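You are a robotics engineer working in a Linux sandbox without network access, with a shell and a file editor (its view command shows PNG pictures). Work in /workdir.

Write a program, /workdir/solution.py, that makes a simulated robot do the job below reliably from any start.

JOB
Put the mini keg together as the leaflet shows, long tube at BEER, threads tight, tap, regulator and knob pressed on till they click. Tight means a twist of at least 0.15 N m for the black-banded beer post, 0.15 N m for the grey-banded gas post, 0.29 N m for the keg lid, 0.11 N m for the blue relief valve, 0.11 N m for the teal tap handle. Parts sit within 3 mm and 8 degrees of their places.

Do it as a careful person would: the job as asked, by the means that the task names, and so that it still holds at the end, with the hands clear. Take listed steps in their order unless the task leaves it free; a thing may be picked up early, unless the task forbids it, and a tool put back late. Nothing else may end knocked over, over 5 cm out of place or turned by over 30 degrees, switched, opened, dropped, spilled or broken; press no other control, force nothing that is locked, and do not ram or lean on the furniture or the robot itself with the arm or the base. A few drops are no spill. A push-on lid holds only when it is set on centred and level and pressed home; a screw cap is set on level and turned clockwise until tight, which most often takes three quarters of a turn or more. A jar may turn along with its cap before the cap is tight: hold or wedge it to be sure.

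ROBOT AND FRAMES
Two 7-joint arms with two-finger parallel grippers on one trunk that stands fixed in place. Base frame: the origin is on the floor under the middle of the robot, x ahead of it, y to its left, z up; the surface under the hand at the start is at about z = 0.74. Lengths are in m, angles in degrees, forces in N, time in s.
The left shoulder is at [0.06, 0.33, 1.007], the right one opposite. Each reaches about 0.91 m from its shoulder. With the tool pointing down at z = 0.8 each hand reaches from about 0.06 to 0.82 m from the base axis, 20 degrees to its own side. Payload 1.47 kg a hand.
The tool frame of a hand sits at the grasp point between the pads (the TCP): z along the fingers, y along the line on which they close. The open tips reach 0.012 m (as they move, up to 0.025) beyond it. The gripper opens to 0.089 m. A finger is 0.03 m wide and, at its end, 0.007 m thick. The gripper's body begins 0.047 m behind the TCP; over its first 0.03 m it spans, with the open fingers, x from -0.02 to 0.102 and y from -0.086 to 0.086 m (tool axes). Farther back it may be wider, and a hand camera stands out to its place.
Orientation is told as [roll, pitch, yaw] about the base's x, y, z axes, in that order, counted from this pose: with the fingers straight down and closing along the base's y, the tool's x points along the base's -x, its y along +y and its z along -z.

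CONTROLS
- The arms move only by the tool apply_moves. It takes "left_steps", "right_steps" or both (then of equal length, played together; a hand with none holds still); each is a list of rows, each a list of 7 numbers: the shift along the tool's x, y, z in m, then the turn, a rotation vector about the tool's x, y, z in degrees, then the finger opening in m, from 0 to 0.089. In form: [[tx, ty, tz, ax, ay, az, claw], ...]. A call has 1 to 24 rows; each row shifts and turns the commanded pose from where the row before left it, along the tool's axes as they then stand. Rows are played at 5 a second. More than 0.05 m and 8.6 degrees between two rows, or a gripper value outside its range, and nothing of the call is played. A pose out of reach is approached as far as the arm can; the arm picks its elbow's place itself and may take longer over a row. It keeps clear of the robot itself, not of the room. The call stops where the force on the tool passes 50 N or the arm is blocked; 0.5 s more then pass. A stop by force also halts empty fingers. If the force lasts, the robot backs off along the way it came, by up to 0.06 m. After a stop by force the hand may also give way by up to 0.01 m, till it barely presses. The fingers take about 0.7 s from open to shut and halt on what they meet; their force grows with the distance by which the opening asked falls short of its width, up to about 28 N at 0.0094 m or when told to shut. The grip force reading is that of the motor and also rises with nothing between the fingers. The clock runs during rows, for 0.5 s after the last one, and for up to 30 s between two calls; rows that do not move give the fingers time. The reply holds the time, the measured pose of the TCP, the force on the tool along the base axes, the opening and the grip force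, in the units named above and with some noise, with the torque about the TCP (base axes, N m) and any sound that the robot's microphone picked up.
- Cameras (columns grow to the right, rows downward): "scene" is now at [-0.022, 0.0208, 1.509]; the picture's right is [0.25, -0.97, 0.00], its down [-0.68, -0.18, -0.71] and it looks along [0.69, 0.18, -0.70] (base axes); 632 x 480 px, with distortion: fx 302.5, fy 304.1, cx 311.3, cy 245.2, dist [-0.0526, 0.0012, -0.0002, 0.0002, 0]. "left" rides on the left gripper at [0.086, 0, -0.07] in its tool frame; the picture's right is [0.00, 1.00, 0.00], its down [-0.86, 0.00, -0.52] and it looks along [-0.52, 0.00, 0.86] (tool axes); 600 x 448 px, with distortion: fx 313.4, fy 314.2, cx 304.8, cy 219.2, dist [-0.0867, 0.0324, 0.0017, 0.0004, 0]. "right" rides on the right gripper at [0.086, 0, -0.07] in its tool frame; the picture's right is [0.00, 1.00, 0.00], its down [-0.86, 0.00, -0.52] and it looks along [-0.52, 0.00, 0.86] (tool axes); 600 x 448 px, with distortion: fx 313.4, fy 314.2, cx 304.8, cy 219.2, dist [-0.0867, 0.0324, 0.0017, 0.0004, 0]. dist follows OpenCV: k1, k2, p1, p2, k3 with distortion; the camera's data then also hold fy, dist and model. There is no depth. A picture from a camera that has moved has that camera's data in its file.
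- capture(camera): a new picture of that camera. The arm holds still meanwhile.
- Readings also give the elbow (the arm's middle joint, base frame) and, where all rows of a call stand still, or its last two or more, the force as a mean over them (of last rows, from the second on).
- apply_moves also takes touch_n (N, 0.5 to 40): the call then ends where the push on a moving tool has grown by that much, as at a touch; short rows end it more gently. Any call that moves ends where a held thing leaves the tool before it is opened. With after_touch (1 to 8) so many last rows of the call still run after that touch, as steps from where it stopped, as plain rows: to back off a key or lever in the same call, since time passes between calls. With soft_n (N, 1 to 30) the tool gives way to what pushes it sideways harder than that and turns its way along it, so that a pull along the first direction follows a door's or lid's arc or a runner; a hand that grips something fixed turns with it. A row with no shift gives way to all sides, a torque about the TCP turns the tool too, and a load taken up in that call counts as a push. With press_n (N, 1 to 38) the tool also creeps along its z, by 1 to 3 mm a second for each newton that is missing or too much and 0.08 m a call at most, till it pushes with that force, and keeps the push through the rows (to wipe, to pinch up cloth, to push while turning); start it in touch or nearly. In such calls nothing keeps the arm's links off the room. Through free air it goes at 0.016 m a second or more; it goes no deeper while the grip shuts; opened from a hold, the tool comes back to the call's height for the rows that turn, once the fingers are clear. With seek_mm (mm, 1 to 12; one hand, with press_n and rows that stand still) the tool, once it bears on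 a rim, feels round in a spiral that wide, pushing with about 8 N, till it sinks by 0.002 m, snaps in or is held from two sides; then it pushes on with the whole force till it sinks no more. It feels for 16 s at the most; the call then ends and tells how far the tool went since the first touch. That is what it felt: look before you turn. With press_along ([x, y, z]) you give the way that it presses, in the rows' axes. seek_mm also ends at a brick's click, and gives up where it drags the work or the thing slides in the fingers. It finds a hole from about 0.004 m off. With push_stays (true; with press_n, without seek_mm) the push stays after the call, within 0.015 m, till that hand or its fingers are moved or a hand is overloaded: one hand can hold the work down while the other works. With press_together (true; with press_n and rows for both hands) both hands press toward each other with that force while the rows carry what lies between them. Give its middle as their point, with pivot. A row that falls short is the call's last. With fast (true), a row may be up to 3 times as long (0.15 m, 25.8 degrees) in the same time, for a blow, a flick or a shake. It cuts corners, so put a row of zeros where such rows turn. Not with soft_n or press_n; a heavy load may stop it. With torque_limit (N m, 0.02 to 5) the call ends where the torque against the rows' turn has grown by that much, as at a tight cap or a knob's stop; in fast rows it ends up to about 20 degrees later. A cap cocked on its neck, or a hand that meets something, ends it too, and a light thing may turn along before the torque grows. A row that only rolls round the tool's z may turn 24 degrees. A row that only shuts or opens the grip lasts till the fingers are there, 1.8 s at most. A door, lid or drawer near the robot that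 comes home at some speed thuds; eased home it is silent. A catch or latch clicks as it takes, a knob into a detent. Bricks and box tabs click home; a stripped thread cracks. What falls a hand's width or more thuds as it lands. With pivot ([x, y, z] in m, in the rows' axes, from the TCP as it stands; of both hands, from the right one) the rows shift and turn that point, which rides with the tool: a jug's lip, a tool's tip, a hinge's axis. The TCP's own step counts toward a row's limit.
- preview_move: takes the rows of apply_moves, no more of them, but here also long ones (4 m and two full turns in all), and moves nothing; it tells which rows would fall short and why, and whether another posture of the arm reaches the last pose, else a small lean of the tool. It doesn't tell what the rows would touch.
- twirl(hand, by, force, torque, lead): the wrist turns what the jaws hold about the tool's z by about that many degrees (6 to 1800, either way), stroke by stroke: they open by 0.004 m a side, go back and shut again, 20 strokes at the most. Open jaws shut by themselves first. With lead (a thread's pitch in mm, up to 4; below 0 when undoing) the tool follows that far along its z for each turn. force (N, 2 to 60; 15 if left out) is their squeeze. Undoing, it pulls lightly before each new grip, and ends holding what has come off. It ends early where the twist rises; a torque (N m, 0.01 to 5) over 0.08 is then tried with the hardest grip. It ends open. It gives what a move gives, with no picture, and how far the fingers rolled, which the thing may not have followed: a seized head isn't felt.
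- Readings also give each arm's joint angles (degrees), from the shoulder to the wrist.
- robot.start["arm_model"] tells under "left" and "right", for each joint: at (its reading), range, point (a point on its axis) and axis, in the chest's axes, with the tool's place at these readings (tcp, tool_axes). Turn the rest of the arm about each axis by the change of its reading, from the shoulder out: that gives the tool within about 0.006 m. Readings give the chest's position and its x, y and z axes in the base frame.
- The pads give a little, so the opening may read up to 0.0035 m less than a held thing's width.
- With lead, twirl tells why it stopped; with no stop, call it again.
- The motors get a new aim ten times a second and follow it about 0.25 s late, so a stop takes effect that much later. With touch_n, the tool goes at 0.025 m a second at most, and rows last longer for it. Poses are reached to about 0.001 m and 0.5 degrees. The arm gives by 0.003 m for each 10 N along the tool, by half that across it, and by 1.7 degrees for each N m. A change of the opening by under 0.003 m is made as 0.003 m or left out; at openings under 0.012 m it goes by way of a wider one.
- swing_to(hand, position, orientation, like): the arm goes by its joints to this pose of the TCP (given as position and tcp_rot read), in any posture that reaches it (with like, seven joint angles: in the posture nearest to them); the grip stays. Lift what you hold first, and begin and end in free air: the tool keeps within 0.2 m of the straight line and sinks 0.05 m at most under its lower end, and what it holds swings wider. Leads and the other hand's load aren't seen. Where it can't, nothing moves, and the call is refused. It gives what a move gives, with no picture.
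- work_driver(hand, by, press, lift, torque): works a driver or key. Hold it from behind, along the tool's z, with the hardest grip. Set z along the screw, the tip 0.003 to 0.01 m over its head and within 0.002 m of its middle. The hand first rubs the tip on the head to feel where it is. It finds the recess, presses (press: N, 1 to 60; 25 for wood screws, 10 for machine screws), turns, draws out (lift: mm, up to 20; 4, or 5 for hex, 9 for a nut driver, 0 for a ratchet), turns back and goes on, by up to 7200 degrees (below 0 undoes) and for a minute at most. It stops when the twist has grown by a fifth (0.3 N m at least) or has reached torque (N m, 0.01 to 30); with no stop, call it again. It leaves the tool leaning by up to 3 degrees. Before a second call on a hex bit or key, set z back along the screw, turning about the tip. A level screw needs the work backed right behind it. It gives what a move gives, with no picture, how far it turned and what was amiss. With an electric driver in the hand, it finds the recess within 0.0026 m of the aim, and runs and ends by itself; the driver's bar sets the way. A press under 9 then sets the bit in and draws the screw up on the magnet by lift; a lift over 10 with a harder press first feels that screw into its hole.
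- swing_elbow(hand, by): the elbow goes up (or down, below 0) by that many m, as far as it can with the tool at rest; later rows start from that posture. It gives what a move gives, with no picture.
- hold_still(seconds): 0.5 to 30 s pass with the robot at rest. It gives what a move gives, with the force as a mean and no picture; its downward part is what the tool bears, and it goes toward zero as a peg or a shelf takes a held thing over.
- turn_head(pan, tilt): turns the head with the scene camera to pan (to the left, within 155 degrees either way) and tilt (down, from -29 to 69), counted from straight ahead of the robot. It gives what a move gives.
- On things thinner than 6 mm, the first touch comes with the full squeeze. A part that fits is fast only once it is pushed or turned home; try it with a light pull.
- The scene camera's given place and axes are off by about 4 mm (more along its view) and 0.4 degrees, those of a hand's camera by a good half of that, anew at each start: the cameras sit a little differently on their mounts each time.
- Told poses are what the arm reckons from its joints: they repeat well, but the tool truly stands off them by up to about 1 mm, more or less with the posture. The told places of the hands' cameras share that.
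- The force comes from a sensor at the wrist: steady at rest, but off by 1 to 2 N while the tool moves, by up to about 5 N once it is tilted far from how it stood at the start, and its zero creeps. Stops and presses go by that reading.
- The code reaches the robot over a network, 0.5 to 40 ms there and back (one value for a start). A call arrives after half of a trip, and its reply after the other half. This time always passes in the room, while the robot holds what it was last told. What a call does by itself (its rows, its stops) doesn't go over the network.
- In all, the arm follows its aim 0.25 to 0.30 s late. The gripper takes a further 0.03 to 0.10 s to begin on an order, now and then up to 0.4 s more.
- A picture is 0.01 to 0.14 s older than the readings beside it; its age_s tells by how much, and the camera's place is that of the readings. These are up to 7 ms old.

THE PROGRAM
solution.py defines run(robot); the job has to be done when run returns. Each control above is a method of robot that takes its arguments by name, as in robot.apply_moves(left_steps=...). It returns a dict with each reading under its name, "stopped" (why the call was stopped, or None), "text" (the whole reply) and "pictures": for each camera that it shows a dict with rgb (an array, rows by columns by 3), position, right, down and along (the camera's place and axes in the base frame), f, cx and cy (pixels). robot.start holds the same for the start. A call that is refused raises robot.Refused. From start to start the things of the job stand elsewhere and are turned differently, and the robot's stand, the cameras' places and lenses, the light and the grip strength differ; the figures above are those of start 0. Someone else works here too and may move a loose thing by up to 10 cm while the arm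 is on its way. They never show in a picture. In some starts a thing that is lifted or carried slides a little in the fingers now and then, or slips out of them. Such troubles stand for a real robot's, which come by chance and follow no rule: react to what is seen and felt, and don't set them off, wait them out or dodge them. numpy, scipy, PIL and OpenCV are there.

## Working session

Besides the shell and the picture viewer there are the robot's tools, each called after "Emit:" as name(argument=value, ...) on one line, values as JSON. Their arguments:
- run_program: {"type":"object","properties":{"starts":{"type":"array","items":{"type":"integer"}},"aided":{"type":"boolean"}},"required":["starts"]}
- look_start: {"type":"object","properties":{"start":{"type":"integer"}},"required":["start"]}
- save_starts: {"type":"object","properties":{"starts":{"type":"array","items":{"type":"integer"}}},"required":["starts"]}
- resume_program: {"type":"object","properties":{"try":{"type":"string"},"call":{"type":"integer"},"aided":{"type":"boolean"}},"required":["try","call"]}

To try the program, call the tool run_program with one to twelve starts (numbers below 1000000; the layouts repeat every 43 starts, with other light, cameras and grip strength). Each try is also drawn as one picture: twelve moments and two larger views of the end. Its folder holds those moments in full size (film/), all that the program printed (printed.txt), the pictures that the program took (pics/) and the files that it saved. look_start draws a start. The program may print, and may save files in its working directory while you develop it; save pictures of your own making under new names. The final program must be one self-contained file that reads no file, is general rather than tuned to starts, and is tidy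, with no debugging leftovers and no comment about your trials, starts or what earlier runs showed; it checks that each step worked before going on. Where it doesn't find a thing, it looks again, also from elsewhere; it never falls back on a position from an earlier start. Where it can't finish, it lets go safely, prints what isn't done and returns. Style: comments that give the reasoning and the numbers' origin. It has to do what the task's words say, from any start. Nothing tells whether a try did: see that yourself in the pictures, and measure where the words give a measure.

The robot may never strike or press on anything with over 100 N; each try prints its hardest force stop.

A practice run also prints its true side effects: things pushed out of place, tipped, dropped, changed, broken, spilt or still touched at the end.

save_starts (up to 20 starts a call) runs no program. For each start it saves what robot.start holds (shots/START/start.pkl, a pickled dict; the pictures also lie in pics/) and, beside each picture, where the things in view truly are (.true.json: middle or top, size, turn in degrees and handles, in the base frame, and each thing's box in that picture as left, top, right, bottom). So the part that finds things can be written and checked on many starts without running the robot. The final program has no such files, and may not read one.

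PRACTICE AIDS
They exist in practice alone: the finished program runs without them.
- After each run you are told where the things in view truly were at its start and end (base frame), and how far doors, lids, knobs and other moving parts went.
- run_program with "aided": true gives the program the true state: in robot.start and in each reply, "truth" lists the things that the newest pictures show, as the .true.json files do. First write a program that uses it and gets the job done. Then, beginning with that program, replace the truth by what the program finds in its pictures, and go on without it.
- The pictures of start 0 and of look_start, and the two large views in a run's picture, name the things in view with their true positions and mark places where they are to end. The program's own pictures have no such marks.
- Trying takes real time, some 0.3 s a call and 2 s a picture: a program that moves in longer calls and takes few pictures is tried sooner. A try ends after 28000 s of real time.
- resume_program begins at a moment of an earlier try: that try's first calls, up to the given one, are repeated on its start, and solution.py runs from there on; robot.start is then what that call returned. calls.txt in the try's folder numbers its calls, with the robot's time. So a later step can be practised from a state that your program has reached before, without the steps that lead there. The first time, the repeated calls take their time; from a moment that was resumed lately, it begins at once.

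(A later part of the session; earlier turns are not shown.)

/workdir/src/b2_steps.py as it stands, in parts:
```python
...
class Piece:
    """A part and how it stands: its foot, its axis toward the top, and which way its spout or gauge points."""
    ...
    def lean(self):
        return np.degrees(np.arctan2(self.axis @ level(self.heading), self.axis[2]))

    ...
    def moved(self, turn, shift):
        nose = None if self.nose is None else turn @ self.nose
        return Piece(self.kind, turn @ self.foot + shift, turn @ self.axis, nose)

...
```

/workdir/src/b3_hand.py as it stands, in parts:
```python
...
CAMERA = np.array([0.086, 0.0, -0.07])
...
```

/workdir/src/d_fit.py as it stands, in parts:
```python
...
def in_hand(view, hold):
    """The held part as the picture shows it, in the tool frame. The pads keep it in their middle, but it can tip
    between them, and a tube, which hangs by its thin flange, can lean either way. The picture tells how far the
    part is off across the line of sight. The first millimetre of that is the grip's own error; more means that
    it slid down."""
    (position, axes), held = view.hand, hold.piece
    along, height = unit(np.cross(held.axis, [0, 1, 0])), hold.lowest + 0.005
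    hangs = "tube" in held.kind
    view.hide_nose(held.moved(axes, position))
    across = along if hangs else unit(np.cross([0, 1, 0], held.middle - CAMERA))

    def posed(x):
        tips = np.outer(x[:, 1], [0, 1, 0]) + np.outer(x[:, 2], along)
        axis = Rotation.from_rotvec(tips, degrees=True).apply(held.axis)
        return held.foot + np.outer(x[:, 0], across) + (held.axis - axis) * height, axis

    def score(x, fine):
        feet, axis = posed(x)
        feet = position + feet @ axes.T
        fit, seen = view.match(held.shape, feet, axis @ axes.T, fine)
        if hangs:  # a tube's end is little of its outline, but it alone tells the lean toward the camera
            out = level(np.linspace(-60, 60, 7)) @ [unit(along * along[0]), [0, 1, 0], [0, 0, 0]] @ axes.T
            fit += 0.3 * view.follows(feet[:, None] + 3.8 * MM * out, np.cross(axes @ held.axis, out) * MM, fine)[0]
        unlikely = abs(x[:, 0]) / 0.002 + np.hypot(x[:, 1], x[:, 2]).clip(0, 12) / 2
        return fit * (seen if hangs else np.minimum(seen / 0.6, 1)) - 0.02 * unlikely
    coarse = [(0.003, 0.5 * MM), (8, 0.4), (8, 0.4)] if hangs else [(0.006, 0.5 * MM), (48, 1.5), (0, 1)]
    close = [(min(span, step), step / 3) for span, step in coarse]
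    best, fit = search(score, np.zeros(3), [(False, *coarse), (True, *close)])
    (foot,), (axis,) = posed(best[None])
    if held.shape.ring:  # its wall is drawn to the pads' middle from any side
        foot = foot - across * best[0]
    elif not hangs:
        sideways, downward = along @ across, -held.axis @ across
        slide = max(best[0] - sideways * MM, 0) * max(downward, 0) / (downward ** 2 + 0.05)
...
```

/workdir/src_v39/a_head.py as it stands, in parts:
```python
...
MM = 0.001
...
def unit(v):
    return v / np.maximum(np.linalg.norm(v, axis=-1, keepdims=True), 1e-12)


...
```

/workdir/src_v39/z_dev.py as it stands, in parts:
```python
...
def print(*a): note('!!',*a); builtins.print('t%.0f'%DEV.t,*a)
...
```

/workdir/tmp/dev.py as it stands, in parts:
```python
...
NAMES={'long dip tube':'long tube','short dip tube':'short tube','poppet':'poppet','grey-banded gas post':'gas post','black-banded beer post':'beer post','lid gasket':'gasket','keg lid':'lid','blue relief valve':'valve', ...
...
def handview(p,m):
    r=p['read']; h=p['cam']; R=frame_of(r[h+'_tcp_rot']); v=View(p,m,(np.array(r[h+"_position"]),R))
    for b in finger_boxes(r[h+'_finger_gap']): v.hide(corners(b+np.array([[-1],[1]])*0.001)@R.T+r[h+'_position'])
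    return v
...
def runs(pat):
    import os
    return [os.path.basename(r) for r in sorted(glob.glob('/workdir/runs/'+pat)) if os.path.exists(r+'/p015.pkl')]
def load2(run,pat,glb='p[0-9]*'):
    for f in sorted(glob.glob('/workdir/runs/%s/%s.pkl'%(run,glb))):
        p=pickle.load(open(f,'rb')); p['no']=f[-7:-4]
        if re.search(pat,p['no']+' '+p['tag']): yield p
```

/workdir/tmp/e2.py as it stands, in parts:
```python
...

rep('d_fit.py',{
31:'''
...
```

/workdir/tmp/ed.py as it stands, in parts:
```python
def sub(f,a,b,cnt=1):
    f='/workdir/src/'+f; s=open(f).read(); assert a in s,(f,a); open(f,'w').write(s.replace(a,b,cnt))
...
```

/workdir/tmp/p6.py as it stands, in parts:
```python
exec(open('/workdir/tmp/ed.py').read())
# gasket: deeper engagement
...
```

```bash
cd /workdir && cat src/b2_steps.py src/z_dev.py && cat tmp/x2d.py && cat tmp/t96.py && cat tmp/ed.py
```

```text
# ---------------------------------------------------------------------------------------------- the job

DECK = 0.9  # the keg's top plate
STAND = 0.768  # top of the block that holds the long tube and the poppets
# Places across the keg, to the left of its neck as seen from the front, where the labels are.
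BEER, MIDDLE, GAS = -0.068, 0.0, 0.068

# Heights of a part's foot: where it meets what takes it, where it comes to rest when set on, and where it ends.
# A thread has its pitch and the twist that the job asks for.
Step = namedtuple("Step", "kind site entry rest home fixing pitch twist", defaults=(None, 0, 0))
STEPS = [
    Step("long tube", BEER, 0.912, 0.772, 0.772),
    Step("short tube", GAS, 0.912, 0.878, 0.878),
    Step("poppet", BEER, 0.917, 0.909, 0.909),
    Step("poppet", GAS, 0.917, 0.909, 0.909),
    Step("gas post", GAS, 0.934, 0.9045, 0.900, "screw", 1.5 * MM, 0.15),
    Step("beer post", BEER, 0.934, 0.9045, 0.900, "screw", 1.5 * MM, 0.15),
    Step("gasket", MIDDLE, 0.916, 0.915, 0.900),
    Step("lid", MIDDLE, 0.916, 0.913, 0.906, "screw", 3 * MM, 0.29),
    Step("valve", MIDDLE, 0.924, 0.922, 0.918, "screw", 1.1 * MM, 0.11),
    Step("tap", BEER, 0.940, 0.928, 0.927, "snap"),
    Step("regulator", GAS, 0.940, 0.928, 0.927, "snap"),
    Step("handle", BEER, 0.991, 0.9855, 0.979, "screw", 3 * MM, 0.11),
    Step("knob", GAS, 0.991, 0.980, 0.979, "snap"),
]

# How each part is taken, in mm: its width between the pads, and how high over its foot the fingers'
# lowest corner stays. That is as low as the place on the keg allows: the posts' fingers pass over the
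# keg's rim, and the tubes hang by their flanges. The gasket is taken by its wall, so it stays round.
GRIPS = {"long tube": (14, 137), "short tube": (14, 31), "poppet": (12, 10), "gas post": (25, 10.5),
         "beer post": (25, 10.5), "gasket": (9.5, 2.7), "lid": (58, 2.5), "valve": (21, 7.5), "tap": (27, 18),
         "regulator": (28, 18), "handle": (26, 26), "knob": (28, 3)}
PINS = {"tap": (8, 53.5), "regulator": (7, 53.5)}
# The same for a part that lies. The fingers have to clear the table as it lies and as it stands; the regulator
# is taken across its gauge.
LYING = {"long tube": (14, 121), "short tube": (14, 15), "poppet": (12.5, -2), "gas post": (25, 1.5),
         "beer post": (25, 1.5), "lid": (58, 1.5), "valve": (21, 1.5), "tap": (31.6, 1), "regulator": (38.7, 15),
         "handle": (25, 12), "knob": (28, 1.5)}
# An attitude is how far a part leans from upright, and how far its spout or gauge is then rolled up from its left.
# Those in which a fallen part comes to rest follow from its outline; the long tube can also lean on its stand,
# and the gasket on the keg's neck.
STANDING, HEADLONG = (0, 0), (180, 0)
STRAIGHT = np.cos(np.radians(16))  # a part that leans more counts as lying
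FALLEN = {"long tube": [(89, 0), (103, 0), (77, 0)], "short tube": [(85, 0), HEADLONG], "poppet": [(90, 0), HEADLONG],
          "gas post": [(92, 0)], "beer post": [(92, 0)], "gasket": [(21, 0)], "lid": [(90, 0)],
          "valve": [(92, 0), (38, 0), (130, 0)], "tap": [(98, -8), (98, -172), (98, 90)],
          "regulator": [(93.5, -8), (93.5, -172), (73.5, -90)], "handle": [(87, 0)], "knob": [(90, 0), (115, 0)]}
STUBBY = ("lid", "valve", "knob")  # these look much the same on their heads
TOPPLERS = ("long tube", "short tube", "poppet")  # too slender to be stood up on the table
IN_STAND = {"long tube": 0.748, "poppet": 0.760}  # height of the foot
WALL = 24.2 * MM  # from the gasket's middle to the middle between two flat pads on its wall


def resting(kind, places, attitude):
    """Feet, axes and noses of a part at rest. A place is the point of the surface under its middle,
    and the heading it leans toward."""
    shape, (lean, roll) = SHAPES[kind], np.radians(attitude)
    ahead, left = level(places[..., 3]), level(places[..., 3] + 90)
    feet = places[..., :3] - ahead * np.sin(lean) * shape.height / 2 + UP * shape.foot_height(attitude[0])
    axes = ahead * np.sin(lean) + UP * np.cos(lean)
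    return feet, axes, left * np.cos(roll) + np.cross(axes, left) * np.sin(roll) if kind in NOSES else None


class Piece:
    """A part and how it stands: its foot, its axis toward the top, and which way its spout or gauge points."""

    def __init__(self, kind, foot, axis=UP, nose=None):
        self.kind, self.shape = kind, SHAPES[kind]
        self.foot, self.axis, self.nose = foot, axis, nose
        self.score = 1.0  # how well it was seen
        self.pallor = 0.0  # of a post's band

    @classmethod
    def at(cls, kind, place, attitude):
        return cls(kind, *resting(kind, place, attitude))

    @property
    def faint(self):
        """Whether bare wood or a neighbouring kit could have looked as much like it."""
        return self.score < 0.25

    @property
    def middle(self):
        return self.foot + self.axis * self.shape.height / 2

    @property
    def upright(self):
        return self.axis[2] > STRAIGHT

    @property
    def lying(self):
        return abs(self.axis[2]) <= STRAIGHT

    @property
    def heading(self):
        return bearing(self.axis) if self.nose is None or self.lying else bearing(self.nose) - 90

    @property
    def lean(self):
        return np.degrees(np.arctan2(self.axis @ level(self.heading), self.axis[2]))

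    @property
    def attitude(self):
        left = level(self.heading + 90)
        nose = left if self.nose is None else self.nose
        return self.lean, np.degrees(np.arctan2(nose @ np.cross(self.axis, left), nose @ left))

    @property
    def laid(self):
        """The attitude in which it can be laid on the table."""
        return self.attitude if abs(self.lean - 90) < 20 else FALLEN[self.kind][0]

    @property
    def place(self):
        return np.array([*self.middle[:2], self.foot[2] - self.shape.foot_height(self.lean), self.heading])

    def moved(self, turn, shift):
        nose = None if self.nose is None else turn @ self.nose
        return Piece(self.kind, turn @ self.foot + shift, turn @ self.axis, nose)

    def solids(self):
        """The turned solids that it is made of, each as shape, foot and axis."""
        yield self.shape, self.foot, self.axis
        if self.nose is not None:
            shape, out, height = NOSES[self.kind]
            yield shape, self.foot + self.axis * height + self.nose * out, self.nose

    def points(self):
        return np.vstack([shape.skin(foot, axis) for shape, foot, axis in self.solids()])

    def columns(self):
        """What it takes up, as columns from the table: the ends of a line, a radius round it, a top."""
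        for shape, foot, axis in self.solids():
            top = foot + axis * shape.height
            yield [*foot[:2], *top[:2], shape.radius, max(foot[2], top[2]) + shape.radius * np.hypot(*axis[:2])]


# ============================== development only ==============================
import re, pickle, time, traceback, builtins, os
np.set_printoptions(precision=4, suppress=True, linewidth=200)
NAMES={'long dip tube':'long tube','short dip tube':'short tube','poppet':'poppet','grey-banded gas post':'gas post','black-banded beer post':'beer post','lid gasket':'gasket','keg lid':'lid','blue relief valve':'valve','black beer tap':'tap','grey gas regulator':'regulator','teal tap handle':'handle','yellow pressure knob':'knob'}
class DEV: job=None; n=0; calls=0; t=0; tag=''; truth=None; T={}; log=None; cheat=False; surveys=0; most=5; pressed=False; turned=0
def note(*a):
    if DEV.log is None: DEV.log=open('log.txt','w')
    builtins.print(*a,file=DEV.log,flush=True)
def print(*a): note('!!',*a); builtins.print('t%.0f'%DEV.t,*a)
def truefoot(t):
    n=NAMES[t['name']]; c=np.array(t['centre']); off={'tap':0.016,'regulator':0.0045}.get(n,0)
    return at_height(c-off*level(np.array(t['yaw']-90.)),t['foot_top_z'][0])
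class Spy:
    def __init__(s,r): s.r=r; s.start=r.start; s.Refused=r.Refused; s.last=r.start
    def __getattr__(s,name):
        def f(**k):
            out=getattr(s.r,name)(**k); DEV.calls+=1
            if name=='capture':
                c=k['camera']; p=dict(out['pictures'][c]); DEV.n+=1; DEV.truth=out.get('truth'); j=DEV.job
                a=[a for a in j.arms if a.side==c]
                fr=[f.name for f in traceback.extract_stack()[:-1] if f.name not in('look','f','wrapped')][-1]
                p.update(cam=c,tag=fr+' '+(j.steps[0].kind if j.steps else ''),truth=DEV.truth,call=DEV.calls,read={kk:v for kk,v in {**s.last,**out}.items() if kk not in('pictures','truth')},
                         keg=j.keg.place.copy(),todo=len(j.steps),leaflet=j.room.leaflet.place.copy(),mount=a[0].mount.copy() if a else None,cast=a[0].cast.copy() if a else None,
                         held=a and a[0].held and (a[0].held.kind,a[0].held.foot.copy(),a[0].held.axis.copy(),a[0].held.nose),lowest=j.move and j.move.hold.lowest,
                         loose=[(q.kind,q.foot.copy(),q.axis.copy(),q.nose) for q in j.room.loose],stand=j.room.stand)
                pickle.dump(p,open('p%03d.pkl'%DEV.n,'wb')); note('#%d   pic %03d %s'%(DEV.calls,DEV.n,p['tag']))
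                return out
            s.last=out; DEV.t=out['t']; h=k.get('hand') or ('left' if 'left_steps' in k else 'right')
            extra=[l for l in out['text'].split('\n') if not l.startswith(('left','right','chest','head','t:','truth','stopped'))]
            R=Rotation.from_euler('xyz',out[h+'_tcp_rot'],degrees=True).as_matrix()*[-1,1,-1]
            fr=[f.name for f in traceback.extract_stack()[:-1] if f.name not in('call','send','play','line','stay','f','wrapped')][-1]
            note('#%d t%.1f %s %s n%d'%(DEV.calls,out['t'],h[0],fr if name=='apply_moves' else name,len(k.get(h+'_steps',[]))),','.join('%s=%s'%(kk[:6],np.round(np.array(v,float),2)) for kk,v in k.items() if 'steps' not in kk and kk not in('hand','press_along') and v is not False),
                 '%.4f %.4f %.4f'%tuple(out[h+'_position']),'h%.1f t%.1f'%(wrap(bearing(R[:,1])+90),np.degrees(np.arctan2(R[2,0],-R[2,2]))),'F%.1f,%.1f,%.1f'%tuple(out[h+'_contact_force']),'T%.2f,%.2f,%.2f'%tuple(out[h+'_wrist_torque']) if fr in('tighten','press','stroke') else '','g%.1f/%.0f'%(out[h+'_finger_gap']*1000,out[h+'_gripper_force']),
                 'q3=%.0f q7=%.0f'%(out[h+'_joint angles'][2],out[h+'_joint angles'][6]),re.sub(r' \(\w+ hand\)|stopped in |the force on the tool changed by as much as was asked|; the commanded.*','',out['stopped'] or '')[:110],*[e[:200] for e in extra])
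            return out
        return f
def true_pieces(truth):
    return [(Piece(NAMES[t['name']],truefoot(t),UP,level(t['yaw']-90.) if NAMES[t['name']] in NOSES else None),t) for t in truth or [] if t['name'] in NAMES]
def boxmid(q): return q.middle+(0 if q.nose is None else q.nose*{'tap':0.016,'regulator':0.0045}[q.kind])
def wrap_method(cls,name,after=None,before=None):
    old=getattr(cls,name)
    def wrapped(self,*a,**k):
        if before: before(self,*a)
        r=old(self,*a,**k)
        if after:
            o=after(self,r,*a)
            if o is not None: r=o
        return r
    setattr(cls,name,wrapped)
_look=Arm.look
def look(self):
    v=_look(self); v.truth=DEV.truth; return v
Arm.look=look
def after_stock(job,r,views):
    T={}
    for v in views:
        for p,t in true_pieces(v.truth): T[(p.kind,tuple(t['centre']))]=(p,t)
    want=[s.kind for s in job.steps]; good=[]
    for p,t in T.values():
        if p.kind not in want or (min(apart(p.foot,job.keg.site(s,0)) for s in(BEER,MIDDLE,GAS))<0.01 and t['tilt']<30 and p.foot[2]>0.76): continue
        if t['tilt']>8:
            m=[q for q in job.room.loose if q.kind==p.kind and (not q.upright or t['tilt']<30) and np.linalg.norm(boxmid(q)-t['centre'])<0.007]
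            print('LYING',p.kind,t['centre'],t['tilt'],'found' if m else 'MISSED'); good+=m[:1]; continue
        m=[q for q in job.room.loose if q.kind==p.kind and q.upright and np.linalg.norm(q.middle-p.middle)<0.006 and (p.nose is None or p.nose@q.nose>0.96)]
        if not m and DEV.cheat!=2: print('MISSED',p.kind,(p.foot-job.keg.site(0,0)).round(3))
        good.append(m[0] if m else p)
    if T and DEV.cheat: job.room.loose=good; job.room.stand=[] if DEV.surveys==0 else job.room.stand; job.room.note_stand()
    note('stock',[(q.kind,q.foot.round(3).tolist(),round(q.lean)) for q in job.room.loose],'keg',job.keg.place,'leaflet',job.room.leaflet.place)
_stock=Job.take_stock
def take_stock(job,views):
    if DEV.cheat!=2: _stock(job,views)
    else: job.room.loose=[]
    after_stock(job,None,views)
Job.take_stock=take_stock
def before_survey(job):
    DEV.surveys+=1
    if DEV.surveys>DEV.most: raise RuntimeError('dev stop')
wrap_method(Job,'survey',None,before_survey)
wrap_method(Job,'catch_thread',lambda j,r,*a: note('      CAUGHT',r))
def after_tight(j,r,arm,hold,step,foot,*a): note('      TIGHT',r,step.kind,'%.3f'%arm.twist(foot),'turned %.0f'%DEV.turned)
wrap_method(Job,'tighten',after_tight)
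def before_stroke(j,arm,*a): DEV.h0=arm.pose[3]
def after_stroke(j,r,arm,*a): DEV.turned+=DEV.h0-arm.pose[3]
wrap_method(Job,'stroke',after_stroke,before_stroke)
_do=Job.do
def do(job,step):
    DEV.turned=0; DEV.pressed=False
    if DEV.cheat and step.site in getattr(DEV,'skip',[]) and step.kind in ('tap','regulator','handle','knob','valve'): return print('SKIP',step.kind)
    try: _do(job,step)
    except Skip:
        print('SKIP',step.kind)
        if step.kind in('gas post','beer post','lid','tap','regulator'): DEV.skip=getattr(DEV,'skip',[])+[step.site]
Job.do=do
class Skip(Exception): pass
def before_fetch(job,step):
    if DEV.cheat and not any(p.kind==step.kind for p in job.room.loose): raise Skip
wrap_method(Job,'fetch',None,before_fetch)
_confirm=Job.confirm
def confirm(job,view,piece):
    r=_confirm(job,view,piece)
    if r: return r
    c=[(p,t) for p,t in true_pieces(view.truth) if p.kind==piece.kind]
    near=[p for p,t in c if t['tilt']<5 and apart(p.foot,piece.foot)<0.008]
    if near: print('CONFIRM FAILED',piece.kind)
    if DEV.cheat and near: return near[0]
Job.confirm=confirm
def after_confirm(job,r,view,piece):
    c=[(p,t) for p,t in true_pieces(view.truth) if p.kind==piece.kind]
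    if c and r:
        p,t=min(c,key=lambda c:apart(c[0].foot,piece.foot))
        if not piece.upright: return note('      confirm lying',((boxmid(r)-t['centre'])*1000).round(1),'heading %.0f lean %.0f'%(r.heading,r.lean),t['yaw'],t['tilt'])
        note('      confirm err',((r.foot-p.foot)*1000).round(1),'nose',None if p.nose is None else wrap(bearing(r.nose)-bearing(p.nose)).round(),'moved',(apart(p.foot,piece.foot)*1000).round())
        if apart(r.foot,p.foot)>0.003 or (p.nose is not None and p.nose@r.nose<0.99):
            print('BAD CONFIRM',p.kind)
            if DEV.cheat and t['tilt']<5: return p
wrap_method(Job,'confirm',after_confirm)
def after_plan(room,m,piece,step):
    if not m: return print('no plan',piece.kind,(piece.foot-room.keg.site(0,0)).round(3))
    note('== plan',piece.kind,m.arm.side,'cost %.1f tilt %.0f width %.0f'%(m.cost,m.hold.tilt,(m.hold.width or 0)*1000),'pick',m.pick,'place',m.place)
wrap_method(Room,'plan',after_plan)
def after_set(job,r,arm,hold,step,*a): note('      SET',r,'aim err',(tool_axes(arm.pose[3],0.).T@(DEV.target-arm.load.foot)*1000).round(1)[:2],'foot z %.4f'%arm.load.foot[2])
wrap_method(Job,'set_on',after_set)
def before_sight(job,arm,hold,step): DEV.f0=hold.piece.foot.copy(); DEV.k0=job.keg.place.copy()
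def after_sight(job,r,arm,hold,step):
    DEV.target=job.keg.site(step.site,DECK) if r is None else r; e=''
    for p,t in true_pieces(DEV.truth):
        if p.kind==step.kind and np.linalg.norm(np.array(t['centre'])-arm.load.middle)<0.04:
            e='true-believed %s tilt %s'%((tool_axes(arm.pose[3],0.).T@(p.middle-arm.load.middle)*[1000,1000,-1000]).round(1),t['tilt'])
    note('      sight: in hand moved',((hold.piece.foot-DEV.f0)*1000).round(1),'lean %.1f %.1f'%(hold.tilt-arm.pose[4],np.degrees(hold.piece.axis[1])),'keg moved',((job.keg.place-DEV.k0)*1000).round(1)[:2],'site',None if r is None else ((r-job.keg.site(step.site,r[2]))*1000).round(1)[:2],e)
wrap_method(Job,'sight',after_sight,before_sight)
def after_view(job,r,*a):
    k=[t for t in DEV.truth or [] if t['name']=='mini keg']
    note('      keg',job.keg.place,*(['err',((job.keg.place-k[0]['centre'])*1000).round(1)[:2],'yaw',k[0]['yaw']] if k else []))
wrap_method(Job,'view_keg',after_view)
def after_check(job,r,step):
    e=None
    for p,t in true_pieces(DEV.truth):
        if p.kind==step.kind and apart(p.foot,job.keg.site(step.site,0))<0.03 and p.foot[2]>0.76:
            e=(p.foot-job.keg.site(step.site,step.home))*1000
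            note('      TRUE',e.round(1),'tilt',t['tilt'],'yaw',t['yaw'])
            if abs(e[2])>1.6 or t['tilt']>3: (note if step.kind=='gasket' and not DEV.pressed else print)('NOT HOME',step.kind,e.round(1),t['tilt'])
    note('      CHECK',step.kind,r and ((r.foot-job.keg.site(step.site,step.home))*1000).round(1),np.round(getattr(job.keg,'seen',0),2))
    if e is not None and not r: print('NOT SEEN',step.kind)
wrap_method(Job,'inspect',after_check)
def after_finish(j,r,step,piece): DEV.pressed=True; note('      FINISH',step.kind,r)
wrap_method(Job,'finish',after_finish)
_init=Job.__init__
def init(self,robot): _init(self,robot); DEV.job=self
Job.__init__=init
_give=Job.give_up
def give_up(job,why):
    if not isinstance(why,Mishap): raise why
    _give(job,why)
Job.give_up=give_up
_run=run
def run(robot):
    t0=time.time(); DEV.cheat=CHEAT
    try: _run(Spy(robot))
    except Exception: note(traceback.format_exc()); builtins.print(traceback.format_exc()[-400:] if 'dev stop' not in traceback.format_exc() else 'dev stop')
    builtins.print('real %.0f cpu %.0f'%(time.time()-t0,time.process_time()))

# ---- drop bench
DEV.rng=np.random.default_rng(); DEV.drop=None; DEV.dropped=set(); DEV.failed=[]
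_take=Job.take
def take(job,move):
    n=len(job.steps)
    if move.piece.kind in DROPS and n not in DEV.dropped:
        DEV.dropped.add(n); DEV.drop=int(DEV.rng.choice([2,3,4,5,6,7,8,9,10,12,14]))
    _take(job,move)
Job.take=take
_send=Arm.send
def send(arm,frames,claws=None,**o):
    if DEV.drop is not None and arm.held:
        k=min(DEV.drop,len(frames)); DEV.drop-=len(frames)
        if DEV.drop<=0 or o.get('touch_n') or len(frames)>6 and arm.position[2]>0.9:
            DEV.drop=None; kind=arm.held.kind; arm.held=None
            fr=frames[:k]+[frames[min(k,len(frames)-1)]]*2
            _send(arm,fr,[0.0]*k+[arm.gap+0.005]*2,free=True)
            print('DROP',kind,arm.position.round(2)); raise Mishap('dropped')
    return _send(arm,frames,claws,**o)
Arm.send=send
def do(job,step):
    DEV.turned=0; DEV.pressed=False; DEV.surveys=0; DEV.most=6; t0=DEV.t
    if step.site in DEV.failed: return print('SKIP',step.kind)
    try:
        _do(job,step)
        if len(job.steps) in DEV.dropped: print('OK',step.kind,'%.0fs'%(DEV.t-t0))
    except (Mishap,RuntimeError) as e:
        print('FAILED',step.kind,e); job.let_go()
        if step.kind not in('gasket','valve','handle','knob'): DEV.failed.append(step.site)
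    if len(job.steps)<=LAST: raise RuntimeError('dev stop')
Job.do=do
DROPS=set(SHAPES)-set(TOPPLERS); LAST=0
DROPS={'valve','tap','knob'}; LAST=0
_set_on=Job.set_on
def set_on(job,arm,hold,step,target,wary):
    n=len(job.steps)
    if step.kind=='gasket' and n not in DEV.dropped:
        DEV.dropped.add(n); off=level(DEV.rng.uniform(0,360))*DEV.rng.uniform(0.008,0.05)
        over=hold.poses(at_height(target+off,0.945),np.array([arm.pose[3]]))[0]
        arm.line(shifted(arm.pose,0.02*UP)); arm.line(over,settle=1); arm.held=None; arm.stay(2,claw=arm.gap+0.012)
        print('DROP gasket off',off[:2].round(3)); raise Mishap('dropped')
    return _set_on(job,arm,hold,step,target,wary)
Job.set_on=set_on
exec(open('/workdir/tmp/dev.py').read())
import types
run=runs(sys.argv[1])[0]; C=cal(run,list(load2(run,'','p0[01]*'))); ims=[]
for no in sys.argv[2].split(','):
    p=next(load2(run,'','p'+no)); v=hv(p,C); held=Piece(*p['held']); h=types.SimpleNamespace(piece=held,lowest=p['lowest'])
    q=in_hand(v,h); a=held.moved(v.hand[1],v.hand[0]); b=q.moved(v.hand[1],v.hand[0])
    c=v.project(a.middle)
    ims+=[overlay(v,[],c,70,420,no),overlay(v,[(a.shape,a.foot,a.axis,(0,255,0)),(b.shape,b.foot,b.axis)],c,70,420,no)]
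    print(no,p['read'][p['cam']+'_joint angles'])
sheet(ims,2)
def sub(f,a,b,cnt=1):
    f='/workdir/src/'+f; s=open(f).read(); assert a in s,(f,a); open(f,'w').write(s.replace(a,b,cnt))
def cut(f,a,b,new):
    """replace from the start of a up to the start of b"""
    f='/workdir/src/'+f; s=open(f).read(); i=s.index(a); j=s.index(b,i+1) if b else len(s); open(f,'w').write(s[:i]+new+s[j:])
```

```bash
cd /workdir && ls runs | tail -12 && python3 tmp/t96.py 041_start99 040,041 && grep -n -E "short tube|sight:|SET" runs/*041_start99*/log.txt | head -20; cat tmp/dev.py
```

```text
040_start74
040_start87
040_start88
040_start96
041_start100
041_start101
041_start102
041_start103
041_start104
041_start97
041_start98
041_start99
040 [-8.6, -1.3, 45.8, 130.5, -71.1, 39.0, 106.8]
041 [-7.6, -1.0, 42.9, 128.0, -55.9, 37.5, 91.8]
36:stock [('long tube', [0.634, 0.34, 0.748], 0), ('short tube', [0.768, 0.208, 0.74], 0), ('poppet', [0.651, 0.197, 0.76], 0), ('poppet', [0.645, 0.246, 0.76], 0), ('beer post', [0.463, 0.252, 0.74], 0), ('gas post', [0.572, 0.35, 0.74], 0), ('gasket', [0.469, -0.108, 0.74], 0), ('lid', [0.756, 0.008, 0.74], 0), ('valve', [0.693, -0.122, 0.74], 0), ('tap', [0.777, -0.074, 0.74], 0), ('regulator', [0.64, -0.166, 0.74], 0), ('handle', [0.446, 0.089, 0.74], 0), ('knob', [0.429, -0.208, 0.74], 0)] keg [0.6004 0.0507 0.2299] leaflet [0.8184 0.1087 1.    ]
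46:      sight: in hand moved [0.8 0.  0.1] lean -0.1 0.0 keg moved [-0.7  0.6] site [ 0.7 -0.2] true-believed [ 0.3  0.  -0.5] tilt 0
52:      SET True aim err [-0.6 -1. ] foot z 0.7777
60:== plan short tube left cost 2.9 tilt -10 width 14 pick [  0.768    0.2077   0.7982 195.     -10.    ] place [  0.6002   0.1189   0.9407 337.5    -10.    ]
62:#53   pic 019 approach short tube
68:!! short tube: the short tube slipped out
72:#61   pic 020 view_keg short tube
74:      CHECK short tube None 0
76:#63   pic 021 sweep short tube
79:#66   pic 022 sweep short tube
81:#68   pic 023 sweep short tube
83:#70   pic 024 sweep short tube
86:#73   pic 025 sweep short tube
88:#75   pic 026 sweep short tube
90:#77   pic 027 sweep short tube
92:#79   pic 028 sweep short tube
93:!! LYING short tube [0.692, 0.117, 0.745] 85 found
94:stock [('short tube', [0.685, 0.135, 0.744], 85), ('poppet', [0.651, 0.197, 0.76], 0), ('poppet', [0.645, 0.246, 0.76], 0), ('beer post', [0.463, 0.252, 0.74], 0), ('gas post', [0.572, 0.349, 0.74], 0), ('gasket', [0.466, -0.109, 0.74], 0), ('lid', [0.756, 0.008, 0.74], 0), ('valve', [0.693, -0.122, 0.74], 0), ('tap', [0.776, -0.074, 0.74], 0), ('regulator', [0.639, -0.166, 0.74], 0), ('handle', [0.445, 0.088, 0.74], 0), ('knob', [0.428, -0.208, 0.74], 0)] keg [0.5999 0.0509 0.3499] leaflet [0.8184 0.1087 1.    ]
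95:!! no plan short tube [0.085 0.084 0.744]
105:#89   pic 029 view_keg short tube
import pickle,glob,sys,re,time
for _f in sorted(glob.glob('/workdir/src/[a-y]*_*.py')): exec(open(_f).read())
np.set_printoptions(precision=4,suppress=True,linewidth=200)
NAMES={'long dip tube':'long tube','short dip tube':'short tube','poppet':'poppet','grey-banded gas post':'gas post','black-banded beer post':'beer post','lid gasket':'gasket','keg lid':'lid','blue relief valve':'valve','black beer tap':'tap','grey gas regulator':'regulator','teal tap handle':'handle','yellow pressure knob':'knob'}
def load(run,pat=''):
    out=[]
    for f in sorted(glob.glob(glob.glob('/workdir/runs/%s'%run)[0]+'/p[0-9]*.pkl')):
        p=pickle.load(open(f,'rb')); p['no']=f[-7:-4]
        if re.search(pat,p['no']+' '+p['tag']): out.append(p)
    return out
def truefoot(t):
    n=NAMES[t['name']]; c=np.array(t['centre']); off={'tap':0.016,'regulator':0.0045}.get(n,0)
    return at_height(c-off*level(np.array(t['yaw']-90.)),t['foot_top_z'][0])
def crop(v,shape,foot,axis=UP,size=260,half=None,draw=True,label=''):
    axis=np.array(axis,float); mid=foot+axis*shape.height/2; c=v.project(mid); d=np.linalg.norm(mid-v.position)
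    half=half or 1.25*np.hypot(shape.radius,shape.height/2)/d*v.focal[0]+4; k=size/2/half
    M=np.array([[k,0,size/2-k*c[0]],[0,k,size/2-k*c[1]]]); im=cv2.warpAffine(v.rgb,M,(size,size),flags=cv2.INTER_CUBIC)
    im=(255*np.clip(im/max(np.percentile(im,98),60),0,1)**0.8).astype(np.uint8)
    if draw:
      for idx,fr,(P,T,*_) in v.frames(shape,foot[None],axis[None],True):
        for q in v.project(foot+P@fr[0]): cv2.circle(im,tuple(int(x) for x in np.round(16*(k*(q-c)+size/2))),8,(255,0,255),-1,cv2.LINE_AA,4)
    cv2.putText(im,label,(2,12),0,0.4,(255,255,0)); return im
def sheet(ims,cols,name='a'):
    ims=list(ims)
    while len(ims)%cols: ims.append(ims[0]*0)
    cv2.imwrite('/workdir/tmp/%s.png'%name,np.vstack([np.hstack(ims[i:i+cols]) for i in range(0,len(ims),cols)])[...,::-1])
def local(v,shape,foot,r=0.008,axis=UP):
    for rad,st,fine in ((r,0.0007,False),(0.0012,0.0003,True),(0.0003,0.0001,True)):
        F=foot+square_grid(rad,st); s,_=v.match(shape,F,axis,fine); foot=F[s.argmax()]
    return foot,s.max()
def kegtruth(ps):
    for p in ps:
        for t in p['truth'] or []:
            if t['name']=='mini keg': return np.array([*t['centre'][:2],0.9])
def calib(ps,k,shapes=None,verbose=False):
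    vs=[View(p) for p in ps]; S=shapes or (PORT,NECK,PORT); mount=np.zeros(6); kp=np.array([k[0],k[1],0.])
    pts=lambda kp:[np.array([kp[0],kp[1],0.9])+s*0.068*level(np.array(90+kp[2])) for s in (-1,0,1)]
    for it in range(2):
        obs=[]
        for v in vs:
            v.remount(mount)
            for i,(sh,f) in enumerate(zip(S,pts(kp))):
                g,s=local(v,sh,f,0.009 if it==0 else 0.002); px=v.project(g+UP*sh.height)
                if s>0.25 and 10<px[0]<590 and 10<px[1]<(270 if abs(px[0]-300)<60 else 330): obs.append((v,i,px,s))
        def res(x):
            r=[]
            for v,i,px,s in obs:
                v.remount(x[:6]); r+=list((v.project(pts(x[6:])[i]+UP*S[i].height)-px)/0.5)
            return np.r_[r,x[:3]/0.003,x[3:6]/0.005]
        o=least_squares(res,np.r_[mount,kp],x_scale=[.001]*8+[.1],loss='soft_l1'); mount,kp=o.x[:6],o.x[6:]
    r=res(o.x)[:-6]*0.5
    if verbose: print('mount',mount*1000,'keg',(kp[:2]-k[:2])*1000,'%.2f'%kp[2],'n',len(obs),'rms %.2f'%r.std(),'s',np.round([o_[3] for o_ in obs],2))
    return mount,kp,vs
def frame_of(rpy): return Rotation.from_euler('xyz', rpy, degrees=True).as_matrix() @ np.diag([-1.,1,-1])
def handview(p,m):
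    r=p['read']; h=p['cam']; R=frame_of(r[h+'_tcp_rot']); v=View(p,m,(np.array(r[h+"_position"]),R))
    for b in finger_boxes(r[h+'_finger_gap']): v.hide(corners(b+np.array([[-1],[1]])*0.001)@R.T+r[h+'_position'])
    return v
def alltruth(ps):
    T={}
    for p in ps:
        for t in p['truth']:
            if t['name'] in NAMES: T[(t['name'],tuple(t['centre']))]=t
    return list(T.values())
def keg_at(p):
    k=Keg(); k.place=p['keg'].copy()
    for st in STEPS[:len(STEPS)-p['todo']]:
        k.add(st)
    return k
def overlay(v,items,c,half,size=400,label='',gamma=0.7):
    k=size/2/half; M=np.array([[k,0,size/2-k*c[0]],[0,k,size/2-k*c[1]]]); im=cv2.warpAffine(v.rgb,M,(size,size),flags=cv2.INTER_CUBIC)
    im=(255*np.clip(im/max(np.percentile(im,98),60),0,1)**gamma).astype(np.uint8)
    for shape,foot,axis,*col in items:
      for idx,fr,(P,T,*_) in v.frames(shape,foot[None],np.array(axis)[None],True):
        for q in v.project(foot+P@fr[0]): cv2.circle(im,tuple(int(x) for x in np.round(16*(k*(q-c)+size/2))),8,col[0] if col else (255,0,255),-1,cv2.LINE_AA,4)
    cv2.putText(im,label,(2,12),0,0.45,(255,255,0)); return im

def recal(run,ps=None):
    """mounts as the present code would find them"""
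    import os
    f='/workdir/tmp/mount_%s.pkl'%run
    if os.path.exists(f): return pickle.load(open(f,'rb'))
    ps=ps or load(run); out={}
    for side in('right','left'):
        mine=[p for p in ps if p['cam']==side][:7]; vs=[handview(p,np.zeros(6)) for p in mine]; k=Keg(); k.place=mine[3]['keg'].copy()
        out[side]=k.calibrate(vs[:3],finger_tip(vs[3:])); out[side+'keg']=k.place
    pickle.dump(out,open(f,'wb')); return out

def cal(run,ps=None):
    """mount and cast per side, keg place"""
    import os
    f='/workdir/tmp/cal_%s.pkl'%run
    if os.path.exists(f): return pickle.load(open(f,'rb'))
    ps=ps or load(run); out={}
    for side in('right','left'):
        mine=[p for p in ps if p['cam']==side][:7]; vs=[handview(p,np.zeros(6)) for p in mine]; k=Keg(); k.place=mine[3]['keg'].copy()
        m=k.calibrate(vs[:3],finger_tip(vs[3:])); out[side]=(m,k.cast(vs[:3])); out['keg']=k.place
    pickle.dump(out,open(f,'wb')); return out
def hv(p,C):
    v=handview(p,C[p['cam']][0]); v.cast=C[p['cam']][1]; v.truth=p['truth']; return v
def runs(pat):
    import os
    return [os.path.basename(r) for r in sorted(glob.glob('/workdir/runs/'+pat)) if os.path.exists(r+'/p015.pkl')]
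def load2(run,pat,glb='p[0-9]*'):
    for f in sorted(glob.glob('/workdir/runs/%s/%s.pkl'%(run,glb))):
        p=pickle.load(open(f,'rb')); p['no']=f[-7:-4]
        if re.search(pat,p['no']+' '+p['tag']): yield p
```

View /workdir/tmp/a.png

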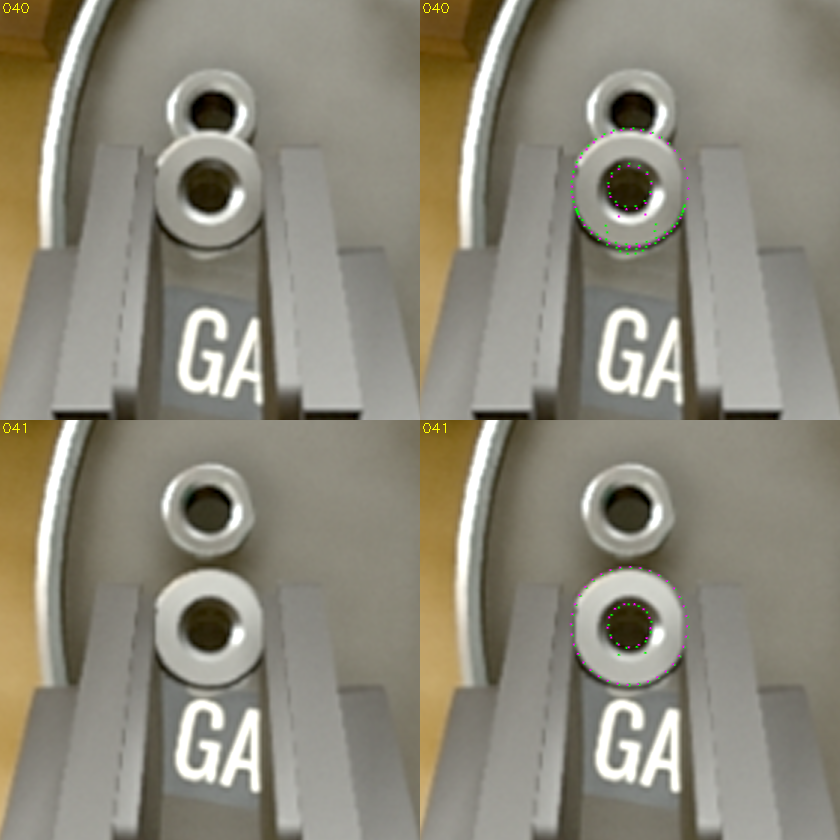

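```bash
cd /workdir && cp -r src src_v40 && cat > tmp/e1.py <<'EOF'
exec(open('/workdir/tmp/ed.py').read())
sub('d_fit.py','''    across = along if hangs else unit(np.cross([0, 1, 0], held.middle - CAMERA))
''','''    across = along if hangs else unit(np.cross([0, 1, 0], held.middle - CAMERA))
    near_side = along * np.sign(along @ (CAMERA - held.foot))
    # Seen from straight above, the flange hides a tube's end, and with that its lean.
    play = 8 if abs(along @ (unit(held.foot - CAMERA) - unit(held.middle - CAMERA))) > 0.02 else 0
''')
sub('d_fit.py','[unit(along * along[0]), [0, 1, 0], [0, 0, 0]]','[near_side, [0, 1, 0], [0, 0, 0]]')
sub('d_fit.py','[(0.003, 0.5 * MM), (8, 0.4), (8, 0.4)] if hangs','[(0.003, 0.5 * MM), (play, 0.4), (play, 0.4)] if hangs')
EOF
python3 tmp/e1.py && cat > tmp/t98.py <<'EOF'
exec(open('/workdir/tmp/dev.py').read())
import types
for run in sum([runs(a) for a in sys.argv[1:]],[]):
    for p in load2(run,'sight .* tube','p0[0-7]*'):
        held=Piece(*p['held']); tilt=np.degrees(np.arctan2(held.axis[0],-held.axis[2]))
        if abs(tilt)<22: continue
        v=handview(p,p['mount']); v.cast=p['cast']; h=types.SimpleNamespace(piece=held,lowest=p['lowest'])
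        q=in_hand(v,h); b=q.moved(v.hand[1],v.hand[0]); a=held.moved(v.hand[1],v.hand[0])
        t=[t for t in p['truth'] or [] if NAMES.get(t['name'])==held.kind]
        along=unit(np.cross(held.axis,[0,1,0]))
        print(run,p['no'],held.kind,'tilt %.0f'%tilt,'sep %.3f'%(along@(unit(held.foot-CAMERA)-unit(held.middle-CAMERA))),'fit tilt %.1f'%np.degrees(np.arctan2(q.axis[0],-q.axis[2])),'lean %.1f'%np.degrees(np.arccos(b.axis[2])),
              *([((t[0]['centre']-b.middle)*1000).round(1),((t[0]['centre']-a.middle)*1000).round(1),t[0]['tilt']] if t else []))
EOF
timeout 500 python3 tmp/t98.py '02*' '03*' '04*' 2>&1 | tail -70
```

```text
Traceback (most recent call last):
  File "/workdir/tmp/t98.py", line 7, in <module>
    v=handview(p,p['mount']); v.cast=p['cast']; h=types.SimpleNamespace(piece=held,lowest=p['lowest'])
                                     ~^^^^^^^^
KeyError: 'cast'
```

```bash
cd /workdir && sed -i "s/v.cast=p\['cast'\]; h=types.SimpleNamespace(piece=held,lowest=p\['lowest'\])/h=types.SimpleNamespace(piece=held,lowest=p.get('lowest') or GRIPS[held.kind][1]*MM)/" tmp/t98.py && timeout 500 python3 tmp/t98.py '02*' '03*' '04*' 2>&1 | tail -70
```

```text
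024_start2 017 long tube tilt 30 sep 0.048 fit tilt 30.0 lean 0.5 [ 0.5  0.2 -0.3] [-0.4  0.1 -0.3] 0
024_start2 018 long tube tilt 30 sep 0.048 fit tilt 30.4 lean 0.5 [0.3 0.1 0.1] [0.  0.6 0.1] 0
024_start9 017 long tube tilt 30 sep 0.048 fit tilt 30.3 lean 1.2 [-1.1 -1.4 -0.4] [-1.3  0.2 -0.4] 0
027_start2 017 long tube tilt 25 sep 0.063 fit tilt 25.3 lean 0.7 [0.4 0.1 0.2] [-0.4 -0.4  0.2] 0
028_start19 021 short tube tilt 60 sep -0.035 fit tilt 60.6 lean 1.5 [-0.1 -1.4 -0.3] [ 0.  -0.2 -0.3] 2
028_start2 017 long tube tilt 25 sep 0.064 fit tilt 24.9 lean 1.0 [0.3 0.  0.1] [-0.7 -0.6  0.1] 1
029_start9 017 long tube tilt 30 sep 0.048 fit tilt 29.8 lean 1.1 [-1.2 -2.2  0.2] [-0.2 -1.2  0.2] 1
030_start9 017 long tube tilt 30 sep 0.048 fit tilt 29.8 lean 1.0 [-0.3 -1.6 -0.2] [-1.1  0.4 -0.2] 1
030_start9 019 long tube tilt 30 sep 0.051 fit tilt 29.6 lean 0.8 [-0.5 -2.  -0.5] [-0.4 -1.8 -0.5] 1
030_start9 026 short tube tilt 25 sep 0.035 fit tilt 25.1 lean 7.1 [ 5.3 -3.7  0.4] [ 5.2 -3.4  0.4] 17
030_start9 027 short tube tilt 33 sep 0.022 fit tilt 39.1 lean 7.2 [ 7.4 -9.9  1.3] [ 7.  -5.2  1.2] 24
030_start9 029 short tube tilt 39 sep 0.013 fit tilt 39.1 lean 2.4 [  6.7 -11.2   3.1] [  6.2 -10.3   3.1] 33
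030_start9 030 short tube tilt 40 sep 0.012 fit tilt 39.9 lean 1.4 [  6.7 -12.4   5.4] [  6.2 -11.6   5.4] 38
035_start0 036 long tube tilt 64 sep -0.071 fit tilt 63.9 lean 0.2 [-0.2 -2.  -0.4] [ 0.1 -0.8 -0.4] 0
035_start0 040 long tube tilt 67 sep -0.079 fit tilt 64.0 lean 3.3 [-0.  -1.2 -0. ] [-0.1 -5.3  0. ] 3
035_start0 041 long tube tilt 67 sep -0.079 fit tilt 66.6 lean 0.6 [-0.5 -1.5 -0.2] [-1.5 -2.6 -0.2] 1
035_start0 042 long tube tilt 70 sep -0.086 fit tilt 65.9 lean 3.8 [-0.3 -0.9 -0.4] [-0.3 -5.8 -0.2] 4
035_start0 063 short tube tilt 55 sep -0.027 fit tilt 49.0 lean 5.6 [-2.2 -0.6 -0.9] [ 0.2  0.4 -0.9] 1
035_start25 042 short tube tilt 60 sep -0.035 fit tilt 60.9 lean 0.9 [ 0.5 -0.5  0.3] [ 0.5 -0.2  0.3] 1
035_start28 049 short tube tilt 55 sep -0.028 fit tilt 55.8 lean 1.3 [-0.6 -0.1  0.9] [-0.7  0.   0.9] 2
035_start29 037 long tube tilt 54 sep -0.042 fit tilt 53.9 lean 0.9 [ 0.3  0.3 -0.3] [-0.4  0.6 -0.3] 0
035_start29 067 short tube tilt 55 sep -0.028 fit tilt 55.5 lean 1.2 [-0.2  0.3  0.1] [-0.3  0.2  0.1] 2
035_start29 069 short tube tilt 56 sep -0.029 fit tilt 55.5 lean 1.4 [-0.   0.6 -0.9] [-0.   0.5 -0.9] 2
037_start45 017 long tube tilt 25 sep 0.060 fit tilt 25.8 lean 0.7 [ 1.2  0.3 -0.8] [-1.1  2.5 -0.8] 1
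038_start52 017 long tube tilt 30 sep 0.048 fit tilt 30.5 lean 0.8 [ 0.5 -1.7 -0.4] [ 0.  -0.5 -0.4] 0
038_start52 019 long tube tilt 30 sep 0.046 fit tilt 30.5 lean 0.5 [ 1.1 -1.8 -0. ] [ 0.9 -1.7 -0. ] 1
039_start62 021 short tube tilt 60 sep -0.036 fit tilt 60.9 lean 1.1 [ 0.4 -0.3  0.4] [ 0.4 -0.4  0.4] 1
039_start62 023 short tube tilt 60 sep -0.036 fit tilt 61.1 lean 1.1 [ 0.6 -0.8  0.4] [ 0.6 -1.3  0.4] 1
040_start88 017 long tube tilt 25 sep 0.060 fit tilt 25.1 lean 0.1 [ 0.6 -0.2 -1.1] [ 0.7 -0.5 -1.1] 0
041_start99 040 short tube tilt 50 sep -0.019 fit tilt 50.1 lean 0.2 [-0.7 -0.2  0.1] [-0.5 -0.1  0.1] 2
041_start99 041 short tube tilt 42 sep -0.004 fit tilt 41.7 lean 0.2 [-3.3 -0.6  0.3] [-3.2 -0.6  0.3] 9
041_start99 043 short tube tilt 39 sep 0.001 fit tilt 39.4 lean 0.4 [-4.2 -0.2  0.5] [-4.2 -0.2  0.5] 12
```

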